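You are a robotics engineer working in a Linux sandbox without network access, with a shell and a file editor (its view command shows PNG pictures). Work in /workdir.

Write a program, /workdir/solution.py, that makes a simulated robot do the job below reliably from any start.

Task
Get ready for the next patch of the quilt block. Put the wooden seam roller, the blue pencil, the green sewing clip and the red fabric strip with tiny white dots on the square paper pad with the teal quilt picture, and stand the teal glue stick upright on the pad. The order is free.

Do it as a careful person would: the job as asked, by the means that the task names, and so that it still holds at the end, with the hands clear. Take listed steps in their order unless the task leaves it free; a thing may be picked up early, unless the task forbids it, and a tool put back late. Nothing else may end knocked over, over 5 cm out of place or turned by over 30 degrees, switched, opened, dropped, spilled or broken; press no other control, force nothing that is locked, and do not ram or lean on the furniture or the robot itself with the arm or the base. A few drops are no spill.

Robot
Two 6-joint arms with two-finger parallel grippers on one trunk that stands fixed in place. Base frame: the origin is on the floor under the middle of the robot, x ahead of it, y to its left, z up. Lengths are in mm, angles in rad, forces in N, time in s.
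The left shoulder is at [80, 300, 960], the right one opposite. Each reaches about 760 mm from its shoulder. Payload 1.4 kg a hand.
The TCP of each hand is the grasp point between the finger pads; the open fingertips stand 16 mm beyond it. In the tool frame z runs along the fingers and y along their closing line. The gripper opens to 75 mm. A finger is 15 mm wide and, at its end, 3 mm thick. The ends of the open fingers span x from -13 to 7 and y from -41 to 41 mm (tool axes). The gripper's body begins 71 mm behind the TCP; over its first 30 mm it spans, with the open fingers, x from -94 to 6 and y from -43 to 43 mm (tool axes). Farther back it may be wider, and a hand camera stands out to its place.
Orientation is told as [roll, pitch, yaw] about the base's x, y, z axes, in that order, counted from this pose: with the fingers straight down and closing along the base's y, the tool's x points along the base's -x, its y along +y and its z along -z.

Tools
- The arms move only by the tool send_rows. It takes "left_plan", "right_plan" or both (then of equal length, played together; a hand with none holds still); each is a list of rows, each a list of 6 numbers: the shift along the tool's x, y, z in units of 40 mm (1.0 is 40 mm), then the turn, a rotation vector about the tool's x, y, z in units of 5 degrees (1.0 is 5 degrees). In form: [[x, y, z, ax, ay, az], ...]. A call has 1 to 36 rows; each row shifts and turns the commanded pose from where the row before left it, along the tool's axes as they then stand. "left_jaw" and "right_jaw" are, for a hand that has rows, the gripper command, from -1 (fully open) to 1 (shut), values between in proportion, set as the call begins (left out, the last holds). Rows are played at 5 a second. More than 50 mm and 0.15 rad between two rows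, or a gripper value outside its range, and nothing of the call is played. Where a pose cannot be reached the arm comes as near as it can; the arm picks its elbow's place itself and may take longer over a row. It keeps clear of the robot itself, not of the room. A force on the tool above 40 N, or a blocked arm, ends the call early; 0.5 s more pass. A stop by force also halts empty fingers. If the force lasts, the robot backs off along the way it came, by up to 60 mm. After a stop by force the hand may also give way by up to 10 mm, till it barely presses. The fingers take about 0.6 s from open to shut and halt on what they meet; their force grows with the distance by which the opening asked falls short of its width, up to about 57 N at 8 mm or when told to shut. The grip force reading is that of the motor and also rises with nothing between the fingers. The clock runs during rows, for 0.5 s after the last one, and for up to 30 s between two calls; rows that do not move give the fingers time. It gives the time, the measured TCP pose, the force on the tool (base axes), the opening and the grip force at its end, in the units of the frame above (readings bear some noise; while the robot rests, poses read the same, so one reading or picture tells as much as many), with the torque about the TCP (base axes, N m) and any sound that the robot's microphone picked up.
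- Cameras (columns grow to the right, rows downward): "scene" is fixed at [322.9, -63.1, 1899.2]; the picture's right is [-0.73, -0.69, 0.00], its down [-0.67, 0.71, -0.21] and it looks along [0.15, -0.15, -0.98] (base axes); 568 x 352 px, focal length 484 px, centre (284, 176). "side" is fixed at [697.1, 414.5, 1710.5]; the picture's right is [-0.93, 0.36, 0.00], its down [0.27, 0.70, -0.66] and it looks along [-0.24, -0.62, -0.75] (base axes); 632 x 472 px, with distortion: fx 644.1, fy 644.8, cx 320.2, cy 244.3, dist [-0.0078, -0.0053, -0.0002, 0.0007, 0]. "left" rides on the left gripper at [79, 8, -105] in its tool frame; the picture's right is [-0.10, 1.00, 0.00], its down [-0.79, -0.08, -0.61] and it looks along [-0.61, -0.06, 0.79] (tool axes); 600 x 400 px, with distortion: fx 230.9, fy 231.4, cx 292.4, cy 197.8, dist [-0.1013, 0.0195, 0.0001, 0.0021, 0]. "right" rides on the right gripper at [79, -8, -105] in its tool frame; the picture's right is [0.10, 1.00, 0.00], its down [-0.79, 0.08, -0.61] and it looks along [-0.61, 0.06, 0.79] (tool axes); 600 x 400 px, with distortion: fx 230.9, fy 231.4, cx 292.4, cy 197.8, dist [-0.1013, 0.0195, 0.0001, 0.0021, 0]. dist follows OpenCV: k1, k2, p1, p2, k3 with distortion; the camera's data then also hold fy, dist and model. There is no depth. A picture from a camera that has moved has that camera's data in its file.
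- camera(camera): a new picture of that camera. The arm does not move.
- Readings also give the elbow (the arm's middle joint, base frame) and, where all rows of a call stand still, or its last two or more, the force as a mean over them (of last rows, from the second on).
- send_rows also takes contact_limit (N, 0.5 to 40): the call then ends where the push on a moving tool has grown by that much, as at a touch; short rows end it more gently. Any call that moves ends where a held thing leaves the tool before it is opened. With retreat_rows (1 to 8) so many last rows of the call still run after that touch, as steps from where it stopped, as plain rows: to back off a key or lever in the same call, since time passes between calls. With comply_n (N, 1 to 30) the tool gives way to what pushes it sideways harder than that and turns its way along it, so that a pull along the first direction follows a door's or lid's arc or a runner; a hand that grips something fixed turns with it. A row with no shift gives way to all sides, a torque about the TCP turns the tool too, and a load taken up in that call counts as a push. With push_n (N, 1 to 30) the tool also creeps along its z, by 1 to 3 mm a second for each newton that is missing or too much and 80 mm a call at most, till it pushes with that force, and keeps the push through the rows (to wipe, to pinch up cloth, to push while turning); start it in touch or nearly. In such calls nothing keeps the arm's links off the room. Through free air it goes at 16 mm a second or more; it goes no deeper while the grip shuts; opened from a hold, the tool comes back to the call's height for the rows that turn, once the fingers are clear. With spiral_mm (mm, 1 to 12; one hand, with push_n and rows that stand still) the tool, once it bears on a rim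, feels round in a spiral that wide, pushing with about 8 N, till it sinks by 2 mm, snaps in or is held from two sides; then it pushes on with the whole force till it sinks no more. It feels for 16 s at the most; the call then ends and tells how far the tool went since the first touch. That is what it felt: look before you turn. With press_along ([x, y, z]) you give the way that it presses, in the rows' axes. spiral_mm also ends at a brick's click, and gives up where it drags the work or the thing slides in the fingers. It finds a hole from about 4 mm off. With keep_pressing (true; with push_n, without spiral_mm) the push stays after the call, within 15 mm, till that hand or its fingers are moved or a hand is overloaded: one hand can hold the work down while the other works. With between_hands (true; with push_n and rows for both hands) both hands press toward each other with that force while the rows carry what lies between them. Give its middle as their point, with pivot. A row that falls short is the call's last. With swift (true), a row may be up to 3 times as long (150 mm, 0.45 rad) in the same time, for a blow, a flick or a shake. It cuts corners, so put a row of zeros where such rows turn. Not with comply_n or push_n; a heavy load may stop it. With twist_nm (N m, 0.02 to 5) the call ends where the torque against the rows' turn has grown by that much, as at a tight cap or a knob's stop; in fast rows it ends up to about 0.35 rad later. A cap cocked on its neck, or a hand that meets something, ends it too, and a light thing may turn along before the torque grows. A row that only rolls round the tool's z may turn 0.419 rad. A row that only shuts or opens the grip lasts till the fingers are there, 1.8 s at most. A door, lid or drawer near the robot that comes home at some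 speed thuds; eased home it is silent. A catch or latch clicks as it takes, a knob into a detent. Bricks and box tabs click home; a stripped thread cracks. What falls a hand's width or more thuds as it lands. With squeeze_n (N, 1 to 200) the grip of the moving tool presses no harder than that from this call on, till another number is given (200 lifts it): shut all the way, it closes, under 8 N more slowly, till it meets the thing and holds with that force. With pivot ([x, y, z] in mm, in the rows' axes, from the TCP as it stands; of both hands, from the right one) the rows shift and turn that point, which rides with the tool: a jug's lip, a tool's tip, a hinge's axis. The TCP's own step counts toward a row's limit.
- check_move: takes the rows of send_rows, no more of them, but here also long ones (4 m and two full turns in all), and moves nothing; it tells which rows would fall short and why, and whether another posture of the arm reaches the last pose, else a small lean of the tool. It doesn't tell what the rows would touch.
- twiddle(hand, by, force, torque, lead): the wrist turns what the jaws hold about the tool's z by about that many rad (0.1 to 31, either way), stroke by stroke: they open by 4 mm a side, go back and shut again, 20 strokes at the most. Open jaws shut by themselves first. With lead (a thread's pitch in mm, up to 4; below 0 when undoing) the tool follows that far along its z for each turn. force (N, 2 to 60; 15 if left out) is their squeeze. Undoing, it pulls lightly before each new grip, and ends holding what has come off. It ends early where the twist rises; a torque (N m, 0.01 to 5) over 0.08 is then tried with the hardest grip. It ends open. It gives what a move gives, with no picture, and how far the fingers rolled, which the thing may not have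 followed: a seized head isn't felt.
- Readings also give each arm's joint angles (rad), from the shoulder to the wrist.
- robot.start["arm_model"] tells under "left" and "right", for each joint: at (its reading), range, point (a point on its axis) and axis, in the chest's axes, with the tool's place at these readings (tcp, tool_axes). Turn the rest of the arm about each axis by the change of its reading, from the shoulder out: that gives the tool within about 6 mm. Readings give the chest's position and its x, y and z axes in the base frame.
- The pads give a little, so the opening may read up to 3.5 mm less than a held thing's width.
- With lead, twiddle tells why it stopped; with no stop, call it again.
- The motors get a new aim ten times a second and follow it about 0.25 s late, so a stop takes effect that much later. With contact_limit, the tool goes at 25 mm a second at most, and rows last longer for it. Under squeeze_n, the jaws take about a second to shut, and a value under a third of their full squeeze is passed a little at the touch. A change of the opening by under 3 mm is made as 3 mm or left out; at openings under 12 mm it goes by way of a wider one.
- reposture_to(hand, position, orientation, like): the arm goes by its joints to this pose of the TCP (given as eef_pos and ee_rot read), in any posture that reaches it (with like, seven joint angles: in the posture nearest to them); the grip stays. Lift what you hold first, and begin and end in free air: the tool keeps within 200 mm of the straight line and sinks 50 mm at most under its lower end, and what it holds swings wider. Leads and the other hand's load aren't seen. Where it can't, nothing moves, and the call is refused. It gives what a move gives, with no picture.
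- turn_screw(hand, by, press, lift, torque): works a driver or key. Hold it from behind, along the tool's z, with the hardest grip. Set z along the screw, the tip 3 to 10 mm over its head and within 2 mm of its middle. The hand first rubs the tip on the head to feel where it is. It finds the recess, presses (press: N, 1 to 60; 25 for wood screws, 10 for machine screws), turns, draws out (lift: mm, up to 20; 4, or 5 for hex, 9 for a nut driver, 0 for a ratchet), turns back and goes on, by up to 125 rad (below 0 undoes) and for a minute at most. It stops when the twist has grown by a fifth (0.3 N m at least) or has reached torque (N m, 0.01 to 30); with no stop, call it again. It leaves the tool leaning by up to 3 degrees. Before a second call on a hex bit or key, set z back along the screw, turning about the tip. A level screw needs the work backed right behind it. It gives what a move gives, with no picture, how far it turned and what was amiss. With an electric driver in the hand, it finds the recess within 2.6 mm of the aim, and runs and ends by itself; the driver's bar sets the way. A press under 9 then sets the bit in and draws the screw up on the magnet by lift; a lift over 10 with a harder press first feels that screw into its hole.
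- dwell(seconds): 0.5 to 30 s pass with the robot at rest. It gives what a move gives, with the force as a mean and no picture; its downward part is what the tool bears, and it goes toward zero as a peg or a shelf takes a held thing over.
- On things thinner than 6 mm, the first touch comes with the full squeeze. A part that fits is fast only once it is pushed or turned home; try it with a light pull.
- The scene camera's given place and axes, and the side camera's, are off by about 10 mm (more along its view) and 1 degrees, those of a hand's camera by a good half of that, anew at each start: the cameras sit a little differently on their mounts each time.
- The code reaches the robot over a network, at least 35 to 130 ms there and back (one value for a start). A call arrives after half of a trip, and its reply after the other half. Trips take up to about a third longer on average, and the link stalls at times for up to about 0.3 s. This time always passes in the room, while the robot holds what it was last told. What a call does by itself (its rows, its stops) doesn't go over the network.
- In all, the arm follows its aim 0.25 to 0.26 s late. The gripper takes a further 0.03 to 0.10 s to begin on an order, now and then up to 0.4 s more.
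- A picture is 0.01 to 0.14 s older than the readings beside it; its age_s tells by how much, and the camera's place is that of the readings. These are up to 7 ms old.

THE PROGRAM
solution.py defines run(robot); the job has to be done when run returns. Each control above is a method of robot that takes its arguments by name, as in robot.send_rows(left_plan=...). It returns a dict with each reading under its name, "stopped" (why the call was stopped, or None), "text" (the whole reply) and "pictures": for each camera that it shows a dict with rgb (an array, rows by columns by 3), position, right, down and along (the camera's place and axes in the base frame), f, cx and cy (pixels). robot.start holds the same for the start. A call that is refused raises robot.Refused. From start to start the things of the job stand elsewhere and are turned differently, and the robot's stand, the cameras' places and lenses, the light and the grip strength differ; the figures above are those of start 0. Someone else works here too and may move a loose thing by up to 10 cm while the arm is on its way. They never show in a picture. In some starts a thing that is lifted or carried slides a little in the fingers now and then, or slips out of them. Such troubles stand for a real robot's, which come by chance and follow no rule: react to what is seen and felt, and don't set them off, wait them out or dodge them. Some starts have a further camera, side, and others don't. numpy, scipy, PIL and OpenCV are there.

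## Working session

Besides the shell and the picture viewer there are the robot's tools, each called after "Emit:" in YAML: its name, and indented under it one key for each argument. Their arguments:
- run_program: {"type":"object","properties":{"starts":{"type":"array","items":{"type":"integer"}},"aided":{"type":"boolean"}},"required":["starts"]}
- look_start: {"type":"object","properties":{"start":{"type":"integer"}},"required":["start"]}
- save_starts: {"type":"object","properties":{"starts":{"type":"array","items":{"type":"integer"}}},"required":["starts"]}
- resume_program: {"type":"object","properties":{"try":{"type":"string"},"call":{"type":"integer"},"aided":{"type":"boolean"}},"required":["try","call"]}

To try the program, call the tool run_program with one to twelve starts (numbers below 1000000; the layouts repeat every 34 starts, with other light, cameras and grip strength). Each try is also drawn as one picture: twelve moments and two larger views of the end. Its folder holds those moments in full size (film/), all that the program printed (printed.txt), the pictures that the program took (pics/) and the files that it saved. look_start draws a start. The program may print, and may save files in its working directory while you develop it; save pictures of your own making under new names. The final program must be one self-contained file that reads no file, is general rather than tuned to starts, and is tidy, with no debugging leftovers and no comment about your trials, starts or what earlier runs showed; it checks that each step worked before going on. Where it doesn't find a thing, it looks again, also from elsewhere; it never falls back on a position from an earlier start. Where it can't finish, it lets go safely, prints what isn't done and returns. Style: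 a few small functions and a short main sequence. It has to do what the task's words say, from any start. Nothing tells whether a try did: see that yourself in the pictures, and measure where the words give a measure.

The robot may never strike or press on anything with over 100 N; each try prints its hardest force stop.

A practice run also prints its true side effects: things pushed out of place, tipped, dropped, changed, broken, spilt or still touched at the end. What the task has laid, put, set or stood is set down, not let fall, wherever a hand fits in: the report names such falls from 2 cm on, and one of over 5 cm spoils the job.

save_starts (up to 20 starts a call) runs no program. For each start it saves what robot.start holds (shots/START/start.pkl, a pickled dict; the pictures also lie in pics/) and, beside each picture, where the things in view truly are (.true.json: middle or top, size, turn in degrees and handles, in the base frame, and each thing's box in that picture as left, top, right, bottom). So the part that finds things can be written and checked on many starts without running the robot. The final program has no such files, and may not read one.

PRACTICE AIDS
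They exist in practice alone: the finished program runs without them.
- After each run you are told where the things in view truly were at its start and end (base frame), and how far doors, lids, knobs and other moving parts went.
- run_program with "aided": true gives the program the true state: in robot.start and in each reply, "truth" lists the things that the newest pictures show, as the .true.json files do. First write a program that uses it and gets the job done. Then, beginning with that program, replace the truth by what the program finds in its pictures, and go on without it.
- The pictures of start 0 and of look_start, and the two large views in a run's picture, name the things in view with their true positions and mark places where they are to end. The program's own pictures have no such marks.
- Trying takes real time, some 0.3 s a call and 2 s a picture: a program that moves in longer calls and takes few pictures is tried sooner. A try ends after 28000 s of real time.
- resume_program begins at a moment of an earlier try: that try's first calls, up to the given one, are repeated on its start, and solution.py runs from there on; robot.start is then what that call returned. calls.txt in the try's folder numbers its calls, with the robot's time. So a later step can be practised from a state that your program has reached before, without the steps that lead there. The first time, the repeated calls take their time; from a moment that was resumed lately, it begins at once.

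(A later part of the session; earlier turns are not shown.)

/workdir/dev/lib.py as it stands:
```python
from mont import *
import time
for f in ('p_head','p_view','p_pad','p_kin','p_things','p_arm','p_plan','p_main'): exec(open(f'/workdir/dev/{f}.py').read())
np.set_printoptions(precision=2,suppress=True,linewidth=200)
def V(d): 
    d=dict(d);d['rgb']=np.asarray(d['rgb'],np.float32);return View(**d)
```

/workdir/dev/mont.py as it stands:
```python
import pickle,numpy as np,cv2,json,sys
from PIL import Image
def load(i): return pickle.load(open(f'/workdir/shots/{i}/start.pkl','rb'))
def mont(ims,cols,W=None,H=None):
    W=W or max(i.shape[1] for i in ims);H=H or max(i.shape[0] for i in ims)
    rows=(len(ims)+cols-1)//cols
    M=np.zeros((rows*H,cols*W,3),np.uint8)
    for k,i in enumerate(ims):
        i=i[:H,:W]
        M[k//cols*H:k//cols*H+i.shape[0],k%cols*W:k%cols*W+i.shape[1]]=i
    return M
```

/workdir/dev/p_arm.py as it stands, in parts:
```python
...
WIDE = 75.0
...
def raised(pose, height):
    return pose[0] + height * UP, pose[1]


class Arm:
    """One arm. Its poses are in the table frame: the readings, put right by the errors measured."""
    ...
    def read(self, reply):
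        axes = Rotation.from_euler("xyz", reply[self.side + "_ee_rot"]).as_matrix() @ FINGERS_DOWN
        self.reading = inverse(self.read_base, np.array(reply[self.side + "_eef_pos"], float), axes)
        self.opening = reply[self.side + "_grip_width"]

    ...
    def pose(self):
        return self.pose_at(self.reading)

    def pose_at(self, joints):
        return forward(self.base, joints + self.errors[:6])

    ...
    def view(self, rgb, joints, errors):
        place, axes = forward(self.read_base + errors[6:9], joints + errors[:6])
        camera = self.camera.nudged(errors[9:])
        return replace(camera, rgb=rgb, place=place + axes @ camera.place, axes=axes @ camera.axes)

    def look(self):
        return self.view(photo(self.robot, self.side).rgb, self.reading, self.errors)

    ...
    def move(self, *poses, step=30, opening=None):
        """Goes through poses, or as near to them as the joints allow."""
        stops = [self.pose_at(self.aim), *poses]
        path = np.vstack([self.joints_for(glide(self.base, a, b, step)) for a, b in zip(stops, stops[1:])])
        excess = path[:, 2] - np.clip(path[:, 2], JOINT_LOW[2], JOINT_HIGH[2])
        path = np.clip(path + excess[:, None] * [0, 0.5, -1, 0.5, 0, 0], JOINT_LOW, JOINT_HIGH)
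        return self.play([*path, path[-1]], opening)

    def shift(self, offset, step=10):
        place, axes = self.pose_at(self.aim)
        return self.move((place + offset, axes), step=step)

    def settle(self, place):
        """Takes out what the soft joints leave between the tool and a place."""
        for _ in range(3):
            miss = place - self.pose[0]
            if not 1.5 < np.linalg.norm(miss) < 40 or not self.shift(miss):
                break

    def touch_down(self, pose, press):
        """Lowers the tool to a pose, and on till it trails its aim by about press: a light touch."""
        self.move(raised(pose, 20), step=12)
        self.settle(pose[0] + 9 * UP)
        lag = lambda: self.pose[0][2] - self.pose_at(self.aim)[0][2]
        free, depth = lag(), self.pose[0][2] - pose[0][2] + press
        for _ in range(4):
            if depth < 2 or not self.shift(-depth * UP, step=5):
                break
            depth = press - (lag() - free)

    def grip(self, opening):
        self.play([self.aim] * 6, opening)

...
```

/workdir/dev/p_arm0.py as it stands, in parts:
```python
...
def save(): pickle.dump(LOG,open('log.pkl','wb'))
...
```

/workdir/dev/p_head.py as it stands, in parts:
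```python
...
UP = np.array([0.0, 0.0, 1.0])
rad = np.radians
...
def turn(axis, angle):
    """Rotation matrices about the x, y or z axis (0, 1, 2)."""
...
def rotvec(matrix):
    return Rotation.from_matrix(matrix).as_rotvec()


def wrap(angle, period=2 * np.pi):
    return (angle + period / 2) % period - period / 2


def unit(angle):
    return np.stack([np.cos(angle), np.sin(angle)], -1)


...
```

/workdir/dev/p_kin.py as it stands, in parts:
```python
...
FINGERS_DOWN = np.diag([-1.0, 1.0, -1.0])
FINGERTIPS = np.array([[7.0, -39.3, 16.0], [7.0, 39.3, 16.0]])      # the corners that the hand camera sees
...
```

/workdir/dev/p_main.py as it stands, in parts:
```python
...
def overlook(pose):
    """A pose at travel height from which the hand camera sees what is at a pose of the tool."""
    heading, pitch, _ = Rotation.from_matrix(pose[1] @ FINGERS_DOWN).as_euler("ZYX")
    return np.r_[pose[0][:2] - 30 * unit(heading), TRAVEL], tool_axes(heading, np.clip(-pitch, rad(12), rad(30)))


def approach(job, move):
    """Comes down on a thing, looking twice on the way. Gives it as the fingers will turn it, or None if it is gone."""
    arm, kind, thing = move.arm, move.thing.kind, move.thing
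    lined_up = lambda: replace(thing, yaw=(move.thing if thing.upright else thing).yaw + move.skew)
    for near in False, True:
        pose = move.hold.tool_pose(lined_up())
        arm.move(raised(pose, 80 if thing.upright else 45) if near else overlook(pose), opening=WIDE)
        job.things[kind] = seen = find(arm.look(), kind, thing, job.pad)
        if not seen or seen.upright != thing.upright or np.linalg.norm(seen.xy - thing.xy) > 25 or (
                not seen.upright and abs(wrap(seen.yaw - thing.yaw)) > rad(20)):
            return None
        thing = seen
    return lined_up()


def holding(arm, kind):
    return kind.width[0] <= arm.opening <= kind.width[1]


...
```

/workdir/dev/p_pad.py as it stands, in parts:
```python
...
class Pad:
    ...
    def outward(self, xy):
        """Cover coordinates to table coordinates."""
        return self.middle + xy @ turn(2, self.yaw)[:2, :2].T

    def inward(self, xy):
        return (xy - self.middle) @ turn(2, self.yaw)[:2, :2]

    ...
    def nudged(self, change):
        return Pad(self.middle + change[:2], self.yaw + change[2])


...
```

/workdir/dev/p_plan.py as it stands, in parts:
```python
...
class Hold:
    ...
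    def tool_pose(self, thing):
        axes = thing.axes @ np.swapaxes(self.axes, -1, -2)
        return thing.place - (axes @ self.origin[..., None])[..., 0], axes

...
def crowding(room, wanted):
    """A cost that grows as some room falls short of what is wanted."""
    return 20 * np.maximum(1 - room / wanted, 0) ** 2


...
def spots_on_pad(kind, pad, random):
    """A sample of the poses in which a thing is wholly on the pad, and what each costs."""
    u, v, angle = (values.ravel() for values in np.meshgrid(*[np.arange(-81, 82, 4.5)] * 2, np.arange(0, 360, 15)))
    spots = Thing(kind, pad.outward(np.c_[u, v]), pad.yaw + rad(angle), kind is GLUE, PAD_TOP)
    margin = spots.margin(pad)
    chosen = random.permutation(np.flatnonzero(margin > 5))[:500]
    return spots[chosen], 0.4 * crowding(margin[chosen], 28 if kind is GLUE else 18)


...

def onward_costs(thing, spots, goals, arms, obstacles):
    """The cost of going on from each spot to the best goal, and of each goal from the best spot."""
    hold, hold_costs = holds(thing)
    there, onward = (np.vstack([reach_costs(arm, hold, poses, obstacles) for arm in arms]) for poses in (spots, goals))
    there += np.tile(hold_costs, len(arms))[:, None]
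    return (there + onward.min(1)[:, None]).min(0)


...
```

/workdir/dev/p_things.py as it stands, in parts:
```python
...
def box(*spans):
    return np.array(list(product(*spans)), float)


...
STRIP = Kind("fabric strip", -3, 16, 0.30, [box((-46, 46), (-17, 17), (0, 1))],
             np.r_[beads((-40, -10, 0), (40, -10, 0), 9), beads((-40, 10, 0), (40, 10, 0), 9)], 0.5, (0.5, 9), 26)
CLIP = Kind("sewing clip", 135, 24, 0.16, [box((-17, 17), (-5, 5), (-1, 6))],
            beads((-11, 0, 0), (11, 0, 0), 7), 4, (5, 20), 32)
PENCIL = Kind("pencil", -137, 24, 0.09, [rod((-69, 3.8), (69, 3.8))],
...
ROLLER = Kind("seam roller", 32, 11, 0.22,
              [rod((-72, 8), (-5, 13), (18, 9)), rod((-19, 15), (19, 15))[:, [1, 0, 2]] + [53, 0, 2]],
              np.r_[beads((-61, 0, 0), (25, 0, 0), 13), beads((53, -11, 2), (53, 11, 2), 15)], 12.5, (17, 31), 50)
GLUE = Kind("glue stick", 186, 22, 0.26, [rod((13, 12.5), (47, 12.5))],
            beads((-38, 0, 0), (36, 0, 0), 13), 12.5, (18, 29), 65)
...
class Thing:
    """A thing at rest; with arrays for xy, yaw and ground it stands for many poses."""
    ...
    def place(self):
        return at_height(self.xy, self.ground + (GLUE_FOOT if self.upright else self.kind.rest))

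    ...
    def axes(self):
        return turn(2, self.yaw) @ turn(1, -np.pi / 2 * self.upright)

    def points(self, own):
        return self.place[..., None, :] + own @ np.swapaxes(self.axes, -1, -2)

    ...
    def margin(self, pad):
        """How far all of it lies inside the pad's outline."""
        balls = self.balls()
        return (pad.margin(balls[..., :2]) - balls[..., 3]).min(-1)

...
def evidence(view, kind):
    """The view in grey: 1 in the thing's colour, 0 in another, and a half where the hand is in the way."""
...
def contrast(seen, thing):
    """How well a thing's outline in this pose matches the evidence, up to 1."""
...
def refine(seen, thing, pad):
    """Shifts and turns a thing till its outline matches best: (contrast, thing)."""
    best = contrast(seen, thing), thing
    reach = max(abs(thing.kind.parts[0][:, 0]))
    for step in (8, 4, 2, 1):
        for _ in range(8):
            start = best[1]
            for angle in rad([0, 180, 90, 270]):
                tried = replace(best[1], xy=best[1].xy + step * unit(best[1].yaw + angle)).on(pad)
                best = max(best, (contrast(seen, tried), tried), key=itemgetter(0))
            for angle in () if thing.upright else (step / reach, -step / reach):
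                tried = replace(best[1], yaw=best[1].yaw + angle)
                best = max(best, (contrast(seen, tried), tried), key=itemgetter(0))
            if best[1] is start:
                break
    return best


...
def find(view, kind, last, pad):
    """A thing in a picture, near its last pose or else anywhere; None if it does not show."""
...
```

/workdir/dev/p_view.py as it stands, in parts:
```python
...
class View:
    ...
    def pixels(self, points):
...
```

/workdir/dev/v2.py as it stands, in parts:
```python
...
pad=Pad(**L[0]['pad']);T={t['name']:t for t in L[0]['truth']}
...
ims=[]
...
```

View /workdir/dev/z.png

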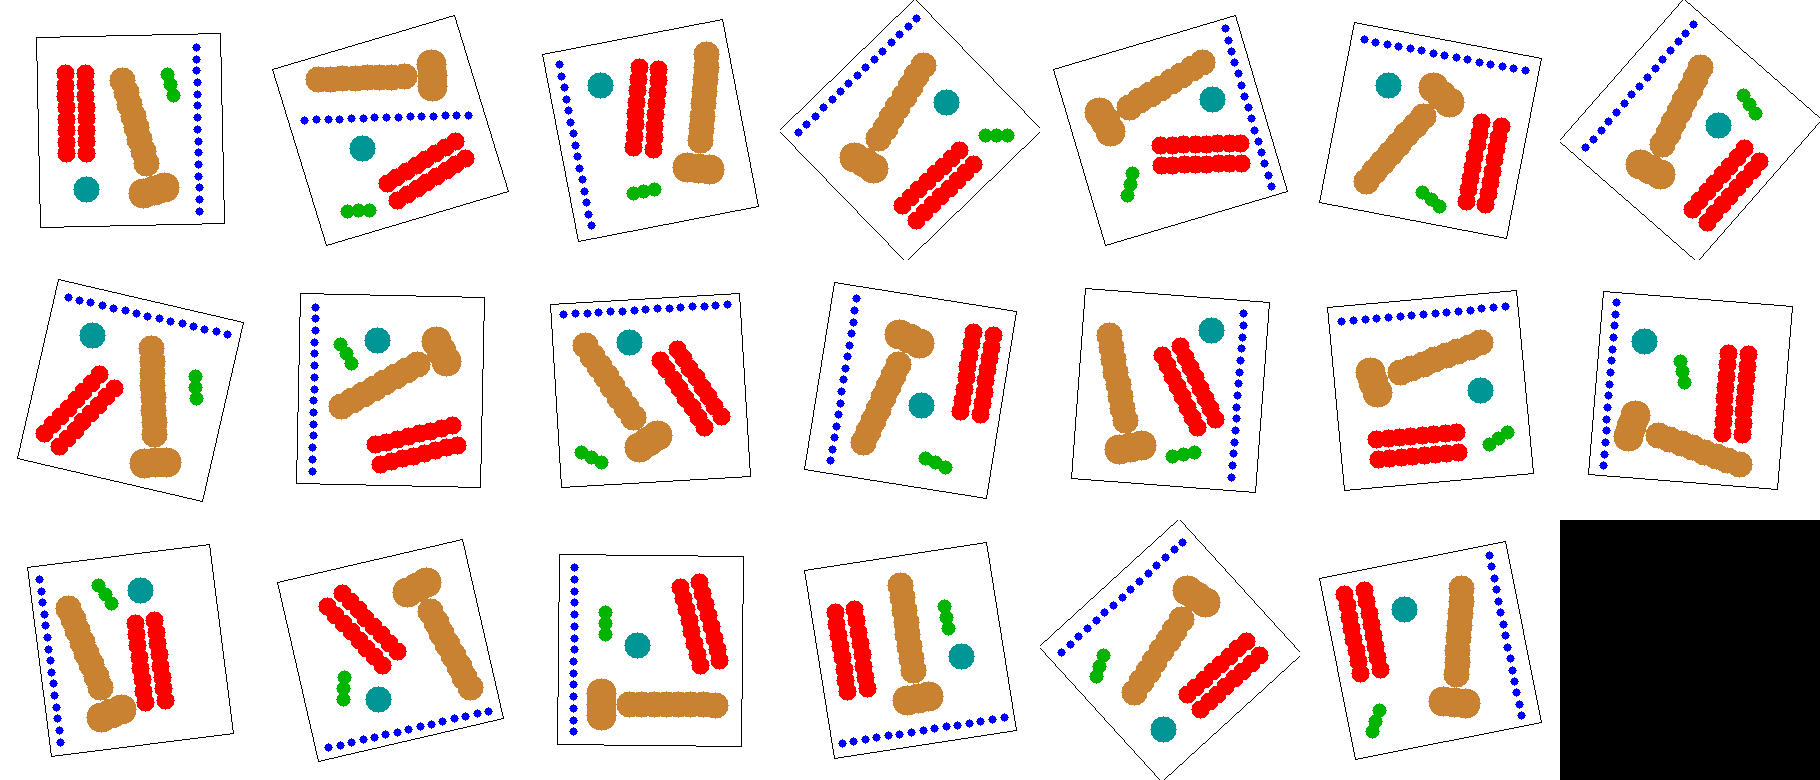

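```bash
cd /workdir/dev; python3 - <<'E'
s=open('p_plan.py').read()
s=s.replace('''    margin = spots.margin(pad)
    chosen = random.permutation(np.flatnonzero(margin > 5))[:500]
    return spots[chosen], 0.4 * crowding(margin[chosen], 28 if kind is GLUE else 18)
''','''    spots = spots[random.permutation(np.flatnonzero(spots.margin(pad) > 5))[:500]]
    return spots, 0.4 * crowding(spots.margin(pad), 18) + crowding(pad.margin(spots.xy), 36)
''')
s=s.replace('''def onward_costs(thing, spots, goals, arms, obstacles):
    """The cost of going on from each spot to the best goal, and of each goal from the best spot."""''','''def onward_costs(thing, spots, goals, arms, obstacles):
    """The cost of taking a thing on from each spot to the best goal."""''')
open('p_plan.py','w').write(s)
E
cat > dbg.py <<'E'


# ================= DEV ONLY
import pickle,time as _time
np.set_printoptions(precision=1,suppress=True,linewidth=220)
LOG=[];ST=dict(truth={},t=0,job=None,tp=None,pad0=None,out=open('dbg.txt','w'))
def P(*a):print('%6.1f'%ST['t'],*a,file=ST['out'],flush=True)
class Spy:
    def __init__(s,r):s.r=r;s.start=r.start;s.Refused=r.Refused;s.note(r.start)
    def note(s,o):
        if o.get('time_s') is not None:ST['t']=o['time_s']
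        if o.get('truth'):
            ST['truth']={t['name']:t for t in o['truth']}
            if ST['tp'] is None and 'foundation paper pad' in ST['truth']:
                t=ST['truth']['foundation paper pad'];ST['tp']=Pad(np.array(t['centre'][:2]),rad(t['yaw']))
        return o
    def camera(s,**k):return s.note(s.r.camera(**k))
    def send_rows(s,**k):
        o=s.note(s.r.send_rows(**k));ST['reply']=o
        ex=[l for l in o['text'].split('\n') if l and not l.startswith(('left_','right_','chest','time_s','left joints','right joints'))]
        if o['stopped'] or ex:P('   STOP',o['stopped'],ex)
        return o
def _true(kind):
    t=ST['truth'].get({'fabric strip':'dotted fabric strip'}.get(kind.name,kind.name))
    if not t or ST['tp'] is None or ST['pad0'] is None:return None
    y=rad(t.get('yaw',0))+ST['pad0'].yaw-ST['tp'].yaw;xy=ST['pad0'].outward(ST['tp'].inward(np.array(t['centre'][:2])))
    if 'own_corners' in t:
        c=np.array(t['own_corners'])[:,:2];d=c[2]+c[3]-c[0]-c[1];y=np.arctan2(d[1],d[0])+ST['pad0'].yaw-ST['tp'].yaw
    return xy+(kind is ROLLER)*10*unit(y),y,t
def _keep(tag,view,**k):
    LOG.append(dict(tag=tag,view=dict(view.__dict__,rgb=cv2.imencode('.png',view.rgb.astype(np.uint8))[1]),truth=ST['truth'],t=ST['t'],**k));return len(LOG)-1
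def _wrap(name):
    def deco(f):
        g=globals()[name];globals()[name]=lambda *a,**k:f(g,*a,**k)
    return deco
def _d(t):return t and dict(t.__dict__,kind=t.kind.name)
@_wrap('find')
def _(g,view,kind,last,pad,*a):
    r=g(view,kind,last,pad,*a);sc=view.place[2]>1400;tr=_true(kind)
    i=_keep('find',view,kind=kind.name,last=_d(last),pad=pad.__dict__,true=tr,got=_d(r),scene=sc) if not sc or kind is STRIP else -1
    s='  find#%d %s %s:'%(i,'scene' if sc else 'hand',kind.name.split()[-1]);bad=r is None
    if r:
        s+=' %s %4.0f%s c%.2f m%.0f'%(r.xy,np.degrees(wrap(r.yaw)),' up'*r.upright,contrast(evidence(view,kind),r),r.margin(pad))
        if tr:
            e=(r.xy-tr[0])@turn(2,tr[1])[:2,:2];s+=' err %s %.0f'%(e,np.degrees(wrap(r.yaw-tr[1],2*np.pi if kind is ROLLER else np.pi))*(not r.upright));bad=np.linalg.norm(e)>9
    else:s+=' NONE true %s'%(tr and (tr[0],np.degrees(tr[1]).round(),tr[2]['centre'][2],tr[2].get('tilt')),)
    if bad or not sc:P(s+' <<<<'*int(bad))
    return r
@_wrap('find_pad')
def _(g,job):
    r=g(job);ST['job']=job;ST['pad0']=job.pad;P('pad',job.pad.middle,np.degrees(job.pad.yaw),r);return r
@_wrap('follow_pad')
def _(g,job):
    p=job.pad;r=g(job)
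    if np.linalg.norm(job.pad.middle-p.middle)>2:P('PAD MOVED',job.pad.middle-p.middle,np.degrees(job.pad.yaw-p.yaw))
    return r
@_wrap('sight_pad')
def _(g,view,pad,rough):
    r=g(view,pad,rough);ST.setdefault('sights',[]).append('Rn'[not rough] if r else '-')
    if not r:_keep('nosight',view,pad=pad.__dict__)
    return r
@_wrap('fit_errors')
def _(g,arm,sightings,tips=None):
    g(arm,sightings,tips)
    if tips is not None:
        res=[(np.linalg.norm(arm.view(None,j,arm.errors).place-t.place),np.degrees(np.linalg.norm(rotvec(arm.view(None,j,arm.errors).axes@t.axes.T)))) for j,t in sightings]
        P('cal',arm.side,''.join(ST.pop('sights')),'res',np.max(res,0) if res else None,'tips',abs(arm.camera.nudged(arm.errors[9:]).pixels(FINGERTIPS)-tips).max().round(1),np.degrees(arm.errors[:6]),arm.errors[6:12],np.degrees(arm.errors[12:]))
@_wrap('plan')
def _(g,job,todo):
    m=g(job,todo)
    if not m:P('NO PLAN',todo[0]);return m
    a=Rotation.from_matrix(m.hold.tool_pose(m.thing)[1]@FINGERS_DOWN).as_euler('ZYX',degrees=True)
    P('PLAN',m.thing.kind.name,m.arm.side,'tilt %.0f lean %.0f skew %.0f'%(-a[1],a[2],np.degrees(m.skew)),m.thing.xy,'->',m.goal.xy,'%.0f m%.0f'%(np.degrees(wrap(m.goal.yaw)),m.goal.margin(job.pad)))
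    return m
_td=Arm.touch_down
def _t(s,pose,press,*a):
    r=_td(s,pose,press,*a);P('  touch err',s.pose[0]-pose[0],'lag',s.pose[0]-s.pose_at(s.aim)[0],'w',s.opening);return r
Arm.touch_down=_t
def _peek(tag,kind):
    if PEEK:
        ST['job'].robot.camera(camera='scene');tr=_true(kind);a=ST['arm']
        if tr:P('  %s TRUE'%tag,tr[0],'%.0f'%np.degrees(wrap(tr[1])),{k:tr[2][k] for k in('tilt','foot_top_z','top_z','lies_open') if k in tr[2]},'tool',a.pose[0])
        _keep(tag,a.look(),kind=kind.name,true=_true(kind),pose=a.pose,opening=a.opening)
@_wrap('pick')
def _(g,arm,thing,hold):
    ST['arm']=arm;h=g(arm,thing,hold);P('  pick w',arm.opening,ST['reply'][arm.side+'_finger_force'],h and h.origin-hold.origin);return h
@_wrap('carry')
def _(g,arm,hold,goal,*a):
    r=g(arm,hold,goal,*a);P('  carried',r,'w',arm.opening,'over',arm.pose[0]-hold.tool_pose(goal)[0]);_peek('carried',goal.kind);return r
_run=run
def run(robot):
    t0=_time.time()
    try:_run(Spy(robot))
    finally:
        pickle.dump(LOG,open('log.pkl','wb'));print('sim %.0f s, real %.0f s'%(ST['t'],_time.time()-t0))
PEEK=False
E
cat > build.sh <<'E'
cd /workdir/dev; cat p_head.py p_view.py p_pad.py p_kin.py p_things.py p_arm.py p_plan.py p_main.py "$@" > ../solution.py; python3 -m py_compile ../solution.py; wc -l ../solution.py
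E
sh build.sh dbg.py; df -h /workdir | tail -1
```

```text
1053 ../solution.py
/dev/vda        252G  1.8G   80G   3% /
```

Emit:
run_program:
  starts: [16]
  aided: true

```text
start 16: the program ran to its end; ended at 324 s after 140 calls; force stops 0; side effects: none; picture: runs/006_start16/film.png
truly, at the start (base frame, mm): dotted fabric strip middle [539.0, -176.0, 902.0], its own corners [[490.0, -152.0, 900.0], [496.0, -188.0, 900.0], [588.0, -198.0, 900.0], [582.0, -161.0, 900.0]], 100% lying open; foundation paper pad middle [470.0, -20.0, 903.0], turned -90.0 degrees; seam roller middle [377.0, 123.0, 911.0], turned 162.0 degrees; pencil middle [371.0, -292.0, 904.0], turned -74.0 degrees; sewing clip middle [430.0, -190.0, 904.0], turned 67.0 degrees; glue stick middle [610.0, -30.0, 942.0], turned -90.0 degrees; seam roller wheel middle [319.0, 143.0, 915.0], turned to 9.5 degrees (shut 0.0, open 360.0); green clip jaw middle [430.0, -189.0, 908.0], turned to -0.0 degrees (shut 0.0, open 36.0); iron cord middle [619.0, 465.0, 921.0]; glue stick cap middle [610.0, -30.0, 982.0], turned -90.0 degrees; spare bobbin middle [628.0, -637.0, 912.0], turned -90.0 degrees
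truly, at the end (base frame, mm): dotted fabric strip middle [459.0, -31.0, 909.0], its own corners [[414.0, -3.0, 907.0], [416.0, -38.0, 907.0], [504.0, -58.0, 907.0], [502.0, -21.0, 907.0]], 100% lying open; foundation paper pad middle [470.0, -18.0, 903.0], turned -90.0 degrees; seam roller middle [467.0, 37.0, 918.0], turned -164.0 degrees; pencil middle [468.0, -83.0, 911.0], turned 0.0 degrees; sewing clip middle [525.0, -4.0, 911.0], turned 0.0 degrees; glue stick middle [525.0, -51.0, 947.0], turned -90.0 degrees; iron cord middle [619.0, 465.0, 921.0]; spare bobbin middle [628.0, -637.0, 912.0], turned -90.0 degrees; wound bobbin middle [628.0, -673.0, 912.0], turned -90.0 degrees; wound bobbin middle [668.0, -637.0, 912.0], turned -90.0 degrees
truly, parts that move: seam roller wheel turns from 0 (shut) to 360 (open) degrees: 9.5 at the start, 8.2 to 9.5 on the way, 8.9 at the end; green clip jaw turns from 0 (shut) to 36 (open) degrees: -0 at the start, -0 to 0.1 on the way, -0 at the end; iron heat dial turns from 0 (shut) to 210 (open) degrees: 0 at the start, 0 to 0 on the way, 0 at the end; bobbin cover slides from 0 (shut) to 45 (open) mm: 0 at the start, 0 to 0 on the way, 0 at the end; needle bar slides from 0 (shut) to 24 (open) mm: 0.1 at the start, 0.1 to 0.1 on the way, 0.1 at the end; presser foot slides from 0 (shut) to 9 (open) mm: 8.9 at the start, 8.9 to 8.9 on the way, 8.9 at the end; sewing machine power switch turns from -14 (shut) to 14 (open) degrees: 14 at the start, 14 to 14 on the way, 14 at the end; speed slider slides from 0 (shut) to 40 (open) mm: 0 at the start, 0 to 0 on the way, 0 at the end
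All five things are on the pad.
sim 324 s, real 186 s
```

```bash
cd /workdir; cat runs/006_start16/dbg.txt | cut -c1-200
```

```text
   7.0 pad [460.7 -14.7] 269.48281581565175 True
  40.0 cal left RRnnnn res [3.2 1.2] tips 0.4 [-0.6  1.1  0.3  4.9 -0.   2.3] [11.3 13.   2.1 -2.9 -1.1 14.6] [ 0.7 -0.6 -0.6]
  82.1 cal right RRnnnn res [2.1 0.6] tips 0.2 [-0.3  0.2  1.1  0.9 -1.7 -0.5] [-7.6  8.1  4.9  3.8 -2.  -6. ] [-1.1  0.1  0.2]
  86.8 PLAN fabric strip right tilt 20 lean 0 skew 0 [ 530.1 -172. ] -> [442.6 -28. ] 164 m27
  95.6   find#1 hand strip: [ 530. -173.]  171 c0.84 m-90 err [ 1.9 -1.5] -2
  97.6   find#2 hand strip: [ 526.6 -175.5]  171 c0.85 m-93 err [-1.2 -4.4] -2
 104.6   touch err [3.1 0.2 1. ] lag [2.4 2.4 4.6] w 25.9
 107.0   pick w 1.4 49.8 [ 3.3 -0.  -0.3]
 113.6   carried True w 1.4 over [-1.  -0.8 24. ]
 117.8   touch err [0.9 0.9 1.7] lag [0.1 0.3 2. ] w 1.4
 128.6   find#3 hand strip: [451.8 -28.5]  166 c0.87 m36 err [ 2.4 -0.5] -2
 135.9 PLAN sewing clip right tilt 35 lean 0 skew 0 [ 419.3 -187.1] -> [523.9  -1.7] -0 m14
 145.1   find#5 hand clip: [ 419.5 -181.4]   60 c0.67 m-92 err [2.8 0.8] -7
 147.0   find#6 hand clip: [ 420.2 -176. ]   67 c0.60 m-87 err [8.  2.3] 0
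 154.2   touch err [ 1.4  0.2 -0.2] lag [ 3.  -0.9  7.5] w 32.4
 156.2   pick w 11.0 52.1 [ 1.5 -0.  -1.3]
 165.8   carried True w 11.0 over [ 2.   0.1 34.8]
 172.2   touch err [ 0.3 -0.6  2.7] lag [ 2.8 -0.1 -1.9] w 11.0
 178.4   find#7 hand clip: [523.4   0.4]   -7 c0.65 m15 err [7.6 0.6] -7
 186.0 PLAN pencil right tilt 20 lean 0 skew 0 [ 360.2 -291.6] -> [460.8 -81. ] 180 m9
 191.1   find#9 hand pencil: [ 359.1 -295. ]  106 c0.90 m-273 err [ 8.9 -2.6] 0 <<<<
 193.1   find#10 hand pencil: [ 357.4 -296.5]  106 c0.91 m-274 err [ 9.9 -4.6] 0 <<<<
 200.0   touch err [-1.6 -1.   0.1] lag [0.3 0.2 7.1] w 27.9
 202.4   pick w 5.9 52.1 [ 0.8  0.  -0.3]
 212.4   carried True w 5.9 over [-0.4 -1.8 24.8]
 217.4   touch err [1.3 0.9 0.6] lag [ 1.8 -0.2 10.4] w 5.9
 224.5   find#11 hand pencil: [464.8 -80. ]  180 c0.90 m5 err [ 6.7 -1.3] 0
 230.9 PLAN seam roller left tilt 20 lean -0 skew 0 [360.1 133.7] -> [443.5  40.5] -165 m8
 237.4   find#13 hand roller: [359.2 134. ]  161 c0.87 m-98 err [ 0.9 -1.5] -1
 239.3   find#14 hand roller: [358.6 135.3]  162 c0.80 m-98 err [ 1.8 -2.5] 0
 246.2   touch err [-1.   1.1 -0.1] lag [-0.6 -1.9  7.1] w 50.0
 248.2   pick w 27.0 52.0 [-0.6 -0.   0.4]
 254.8   carried True w 27.0 over [ 0.2  1.6 30.4]
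 261.6   touch err [ 2.2 -1.8 -0.7] lag [0.3 0.3 5. ] w 27.0
 268.1   find#15 hand roller: [452.5  37.7] -164 c0.54 m10 err [-3.3  2.9] 1
 275.4 PLAN glue stick right tilt 45 lean 0 skew 30 [603. -27.] -> [519.5 -44.4] 30 m24
 286.6   find#17 hand stick: [606. -23.]    0 up c0.88 m-63 err [-3.   5.4] -0
 288.6   find#18 hand stick: [607. -23.]    0 up c0.89 m-64 err [-3.   6.4] -0
 298.8   pick w 22.1 51.8 [ 4.1 -0.   1.2]
 303.6   carried True w 22.1 over [-1.1 -0.4 21.8]
 309.8   touch err [1.1 1.  2.7] lag [-1.1 -0.6  2.9] w 22.1
 316.4   find#19 hand stick: [514.5 -49.6]   30 up c0.86 m29 err [ 3.4 -0.9] -0
```

View /workdir/runs/006_start16/film.png

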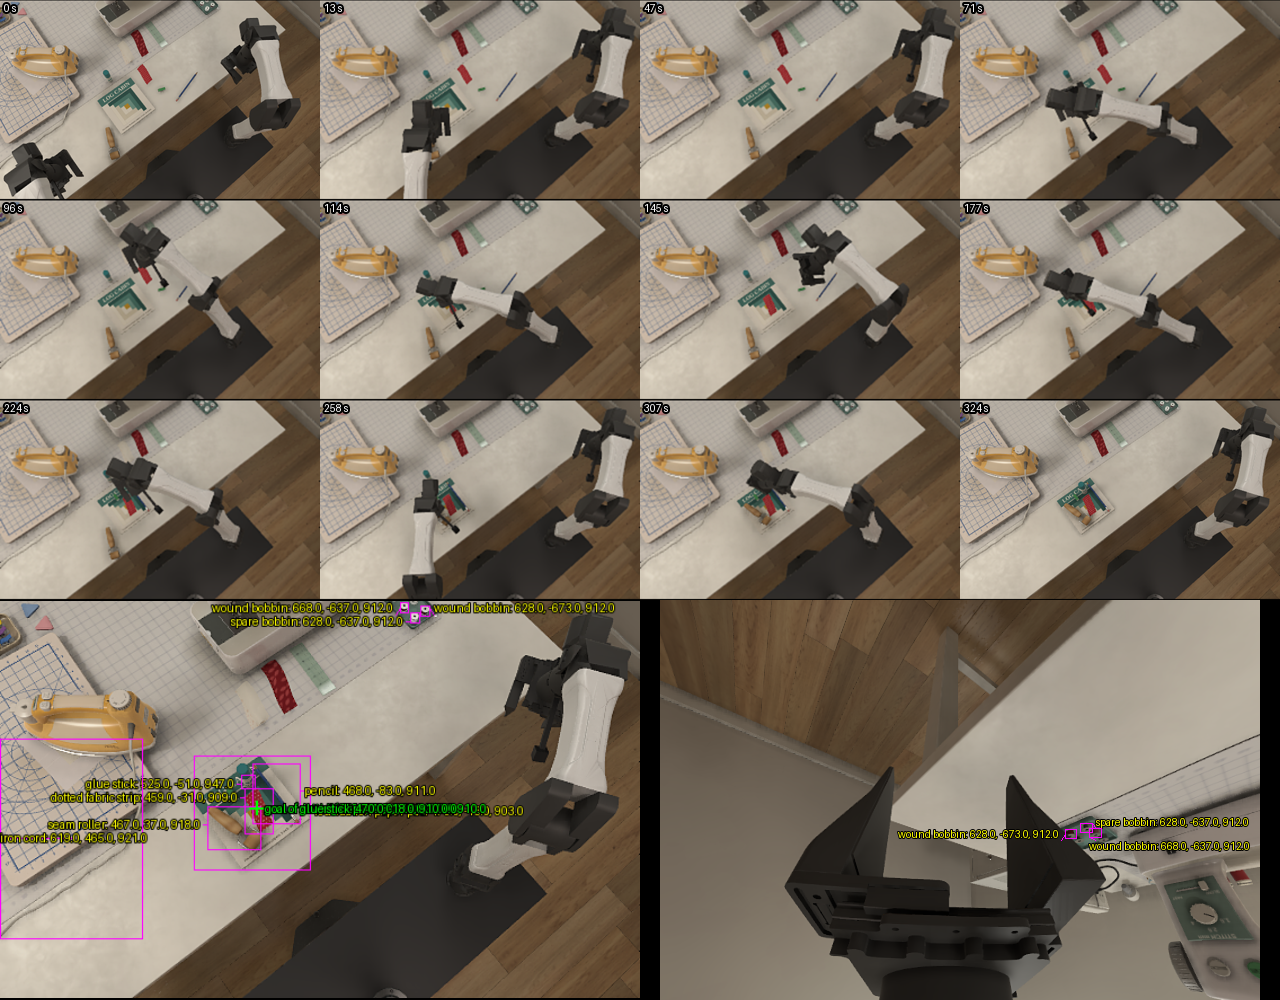

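```bash
cd /workdir/dev; cat >> lib.py <<'E'
KN={k.name:k for k in KINDS}
def logs(run):
    import glob
    L=pickle.load(open(glob.glob(f'/workdir/runs/{run}/log.pkl')[0],'rb'))
    for l in L:
        l['view']=V(dict(l['view'],rgb=cv2.imdecode(l['view']['rgb'],1)))
        for k in('last','got'):
            if l.get(k):l[k]=Thing(**dict(l[k],kind=KN[l[k]['kind']]))
        if l.get('pad'):l['pad']=Pad(**l['pad'])
    return L
def outline(view,thing,im=None,col=(255,0,255),z=1):
    im=cv2.resize(view.rgb.astype(np.uint8),None,fx=z,fy=z,interpolation=cv2.INTER_CUBIC) if im is None else im
    if thing:
        for p in thing.kind.parts:cv2.polylines(im,[cv2.convexHull(np.round(((view.pixels(thing.points(p))+.5)*z-.5)*16).astype(np.int32))],True,col,1,cv2.LINE_AA,4)
    return im
def zoom(view,thing,r=50,z=3,others=(),at=None):
    im=outline(view,thing,z=z)
    for o in others:outline(view,o,im,(255,255,0),z)
    u=((view.pixels(thing.place if at is None else at))*z).astype(int);im=cv2.copyMakeBorder(im,*[r*z+1000]*4,0)
    return im[u[1]+1000:u[1]+1000+2*r*z,u[0]+1000:u[0]+1000+2*r*z]
E
cat > v.py <<'E'
from lib import *
L=logs('006_start16');ims=[]
for i in(5,6,7):
    l=L[i];ims.append(zoom(l['view'],l['got'],35,5,[replace(l['got'],xy=l['true'][0],yaw=l['true'][1])]))
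for i in(14,15,18,19,3):
    l=L[i];ims.append(zoom(l['view'],l['got'],87,2))
print([t for t in L[5]['truth'].values() if 'clip' in t['name']])
Image.fromarray(mont(ims,4)).save('z.png')
E
python3 v.py
```

```text
[{'name': 'sewing clip', 'centre': [430.0, -190.0, 904.0], 'size': [34.0, 12.0, 8.0], 'yaw': 67.0, 'tilt': 0, 'foot_top_z': [900.0, 908.0]}, {'name': 'green clip jaw', 'centre': [430.0, -189.0, 908.0], 'moves': 'turns', 'axis': [0.92, -0.4, 0.0], 'pivot': [429.0, -192.0, 908.0], 'now': -0.0, 'shut_open': [0.0, 36.0]}]
```

View /workdir/dev/z.png

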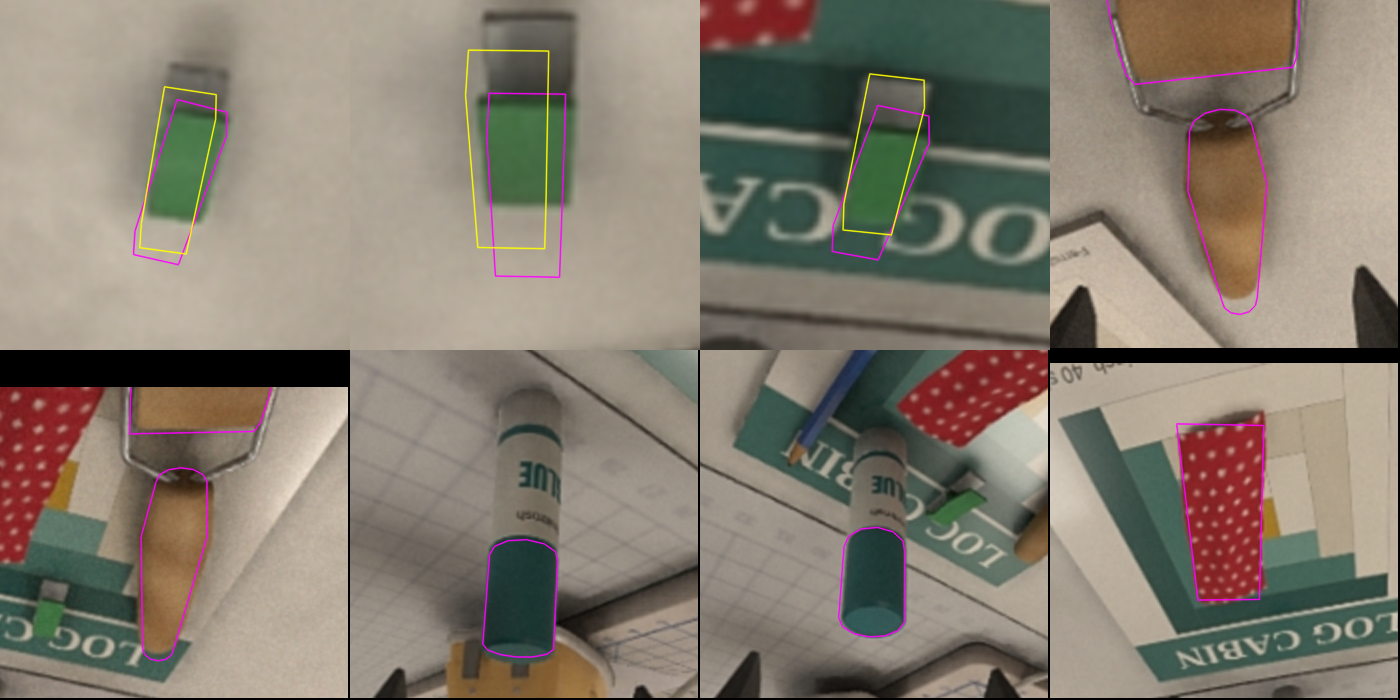

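```bash
cd /workdir/dev; python3 - <<'E'
s=open('p_things.py').read()
s=s.replace('''[box((-17, 17), (-5, 5), (-1, 6))],
''','''[np.r_[box([-17], (-5, 5), (8, 10)), box((5, 16), (-5, 5), (-1, 2))]],
''')
s=s.replace('else (step / reach, -step / reach):','else (step / reach, -step / reach, np.pi):')
s=s.replace('''                best = max(best, (contrast(seen, tried), tried), key=itemgetter(0))
            if best[1] is start:''','''                best = max(best, (contrast(seen, tried), tried), key=itemgetter(0))
            if best[1] is start:''')
open('p_things.py','w').write(s)
s=open('p_main.py').read()
a=s.index('def approach');b=s.index('def holding')
s=s[:a]+'''def approach(job, move):
    """Comes down on a thing, looking twice on the way. Gives it as the fingers will turn it, or None if it is gone."""
    arm, planned = move.arm, move.thing
    thing = replace(planned, yaw=planned.yaw + move.skew)
    for near in False, True:
        pose = move.hold.tool_pose(thing)
        arm.move(raised(pose, 80 if thing.upright else 45) if near else overlook(pose), opening=WIDE)
        job.things[thing.kind] = seen = find(arm.look(), thing.kind, job.things[thing.kind], job.pad)
        if not seen or seen.upright != planned.upright:
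            return None
        turned = 0 if seen.upright else wrap(seen.yaw - planned.yaw, np.pi)
        if np.linalg.norm(seen.xy - planned.xy) > 25 or abs(turned) > rad(20):
            return None
        thing = replace(seen, yaw=planned.yaw + turned + move.skew)
    return thing


'''+s[b:]
open('p_main.py','w').write(s)
s=open('p_arm.py').read()
a=s.index('    def touch_down');b=s.index('    def grip')
s=s[:a]+'''    def lag(self):
        return self.pose[0][2] - self.pose_at(self.aim)[0][2]

    def touch_down(self, pose, press):
        """Lowers the tool to a pose, and on till it lags by press more than in free air: a light touch."""
        self.move(raised(pose, 22), step=10)
        free = self.lag()
        self.settle(pose[0] + 8 * UP)
        free, depth = max(free, self.lag()), self.pose[0][2] - pose[0][2] + press
        for _ in range(4):
            if depth < 1.5 or not self.shift(-depth * UP, step=5):
                break
            depth = press + free - self.lag()

'''+s[b:]
open('p_arm.py','w').write(s)
E
sed -i 's/^PEEK=False/PEEK=True/' dbg.py; sh build.sh dbg.py
```

```text
1058 ../solution.py
```

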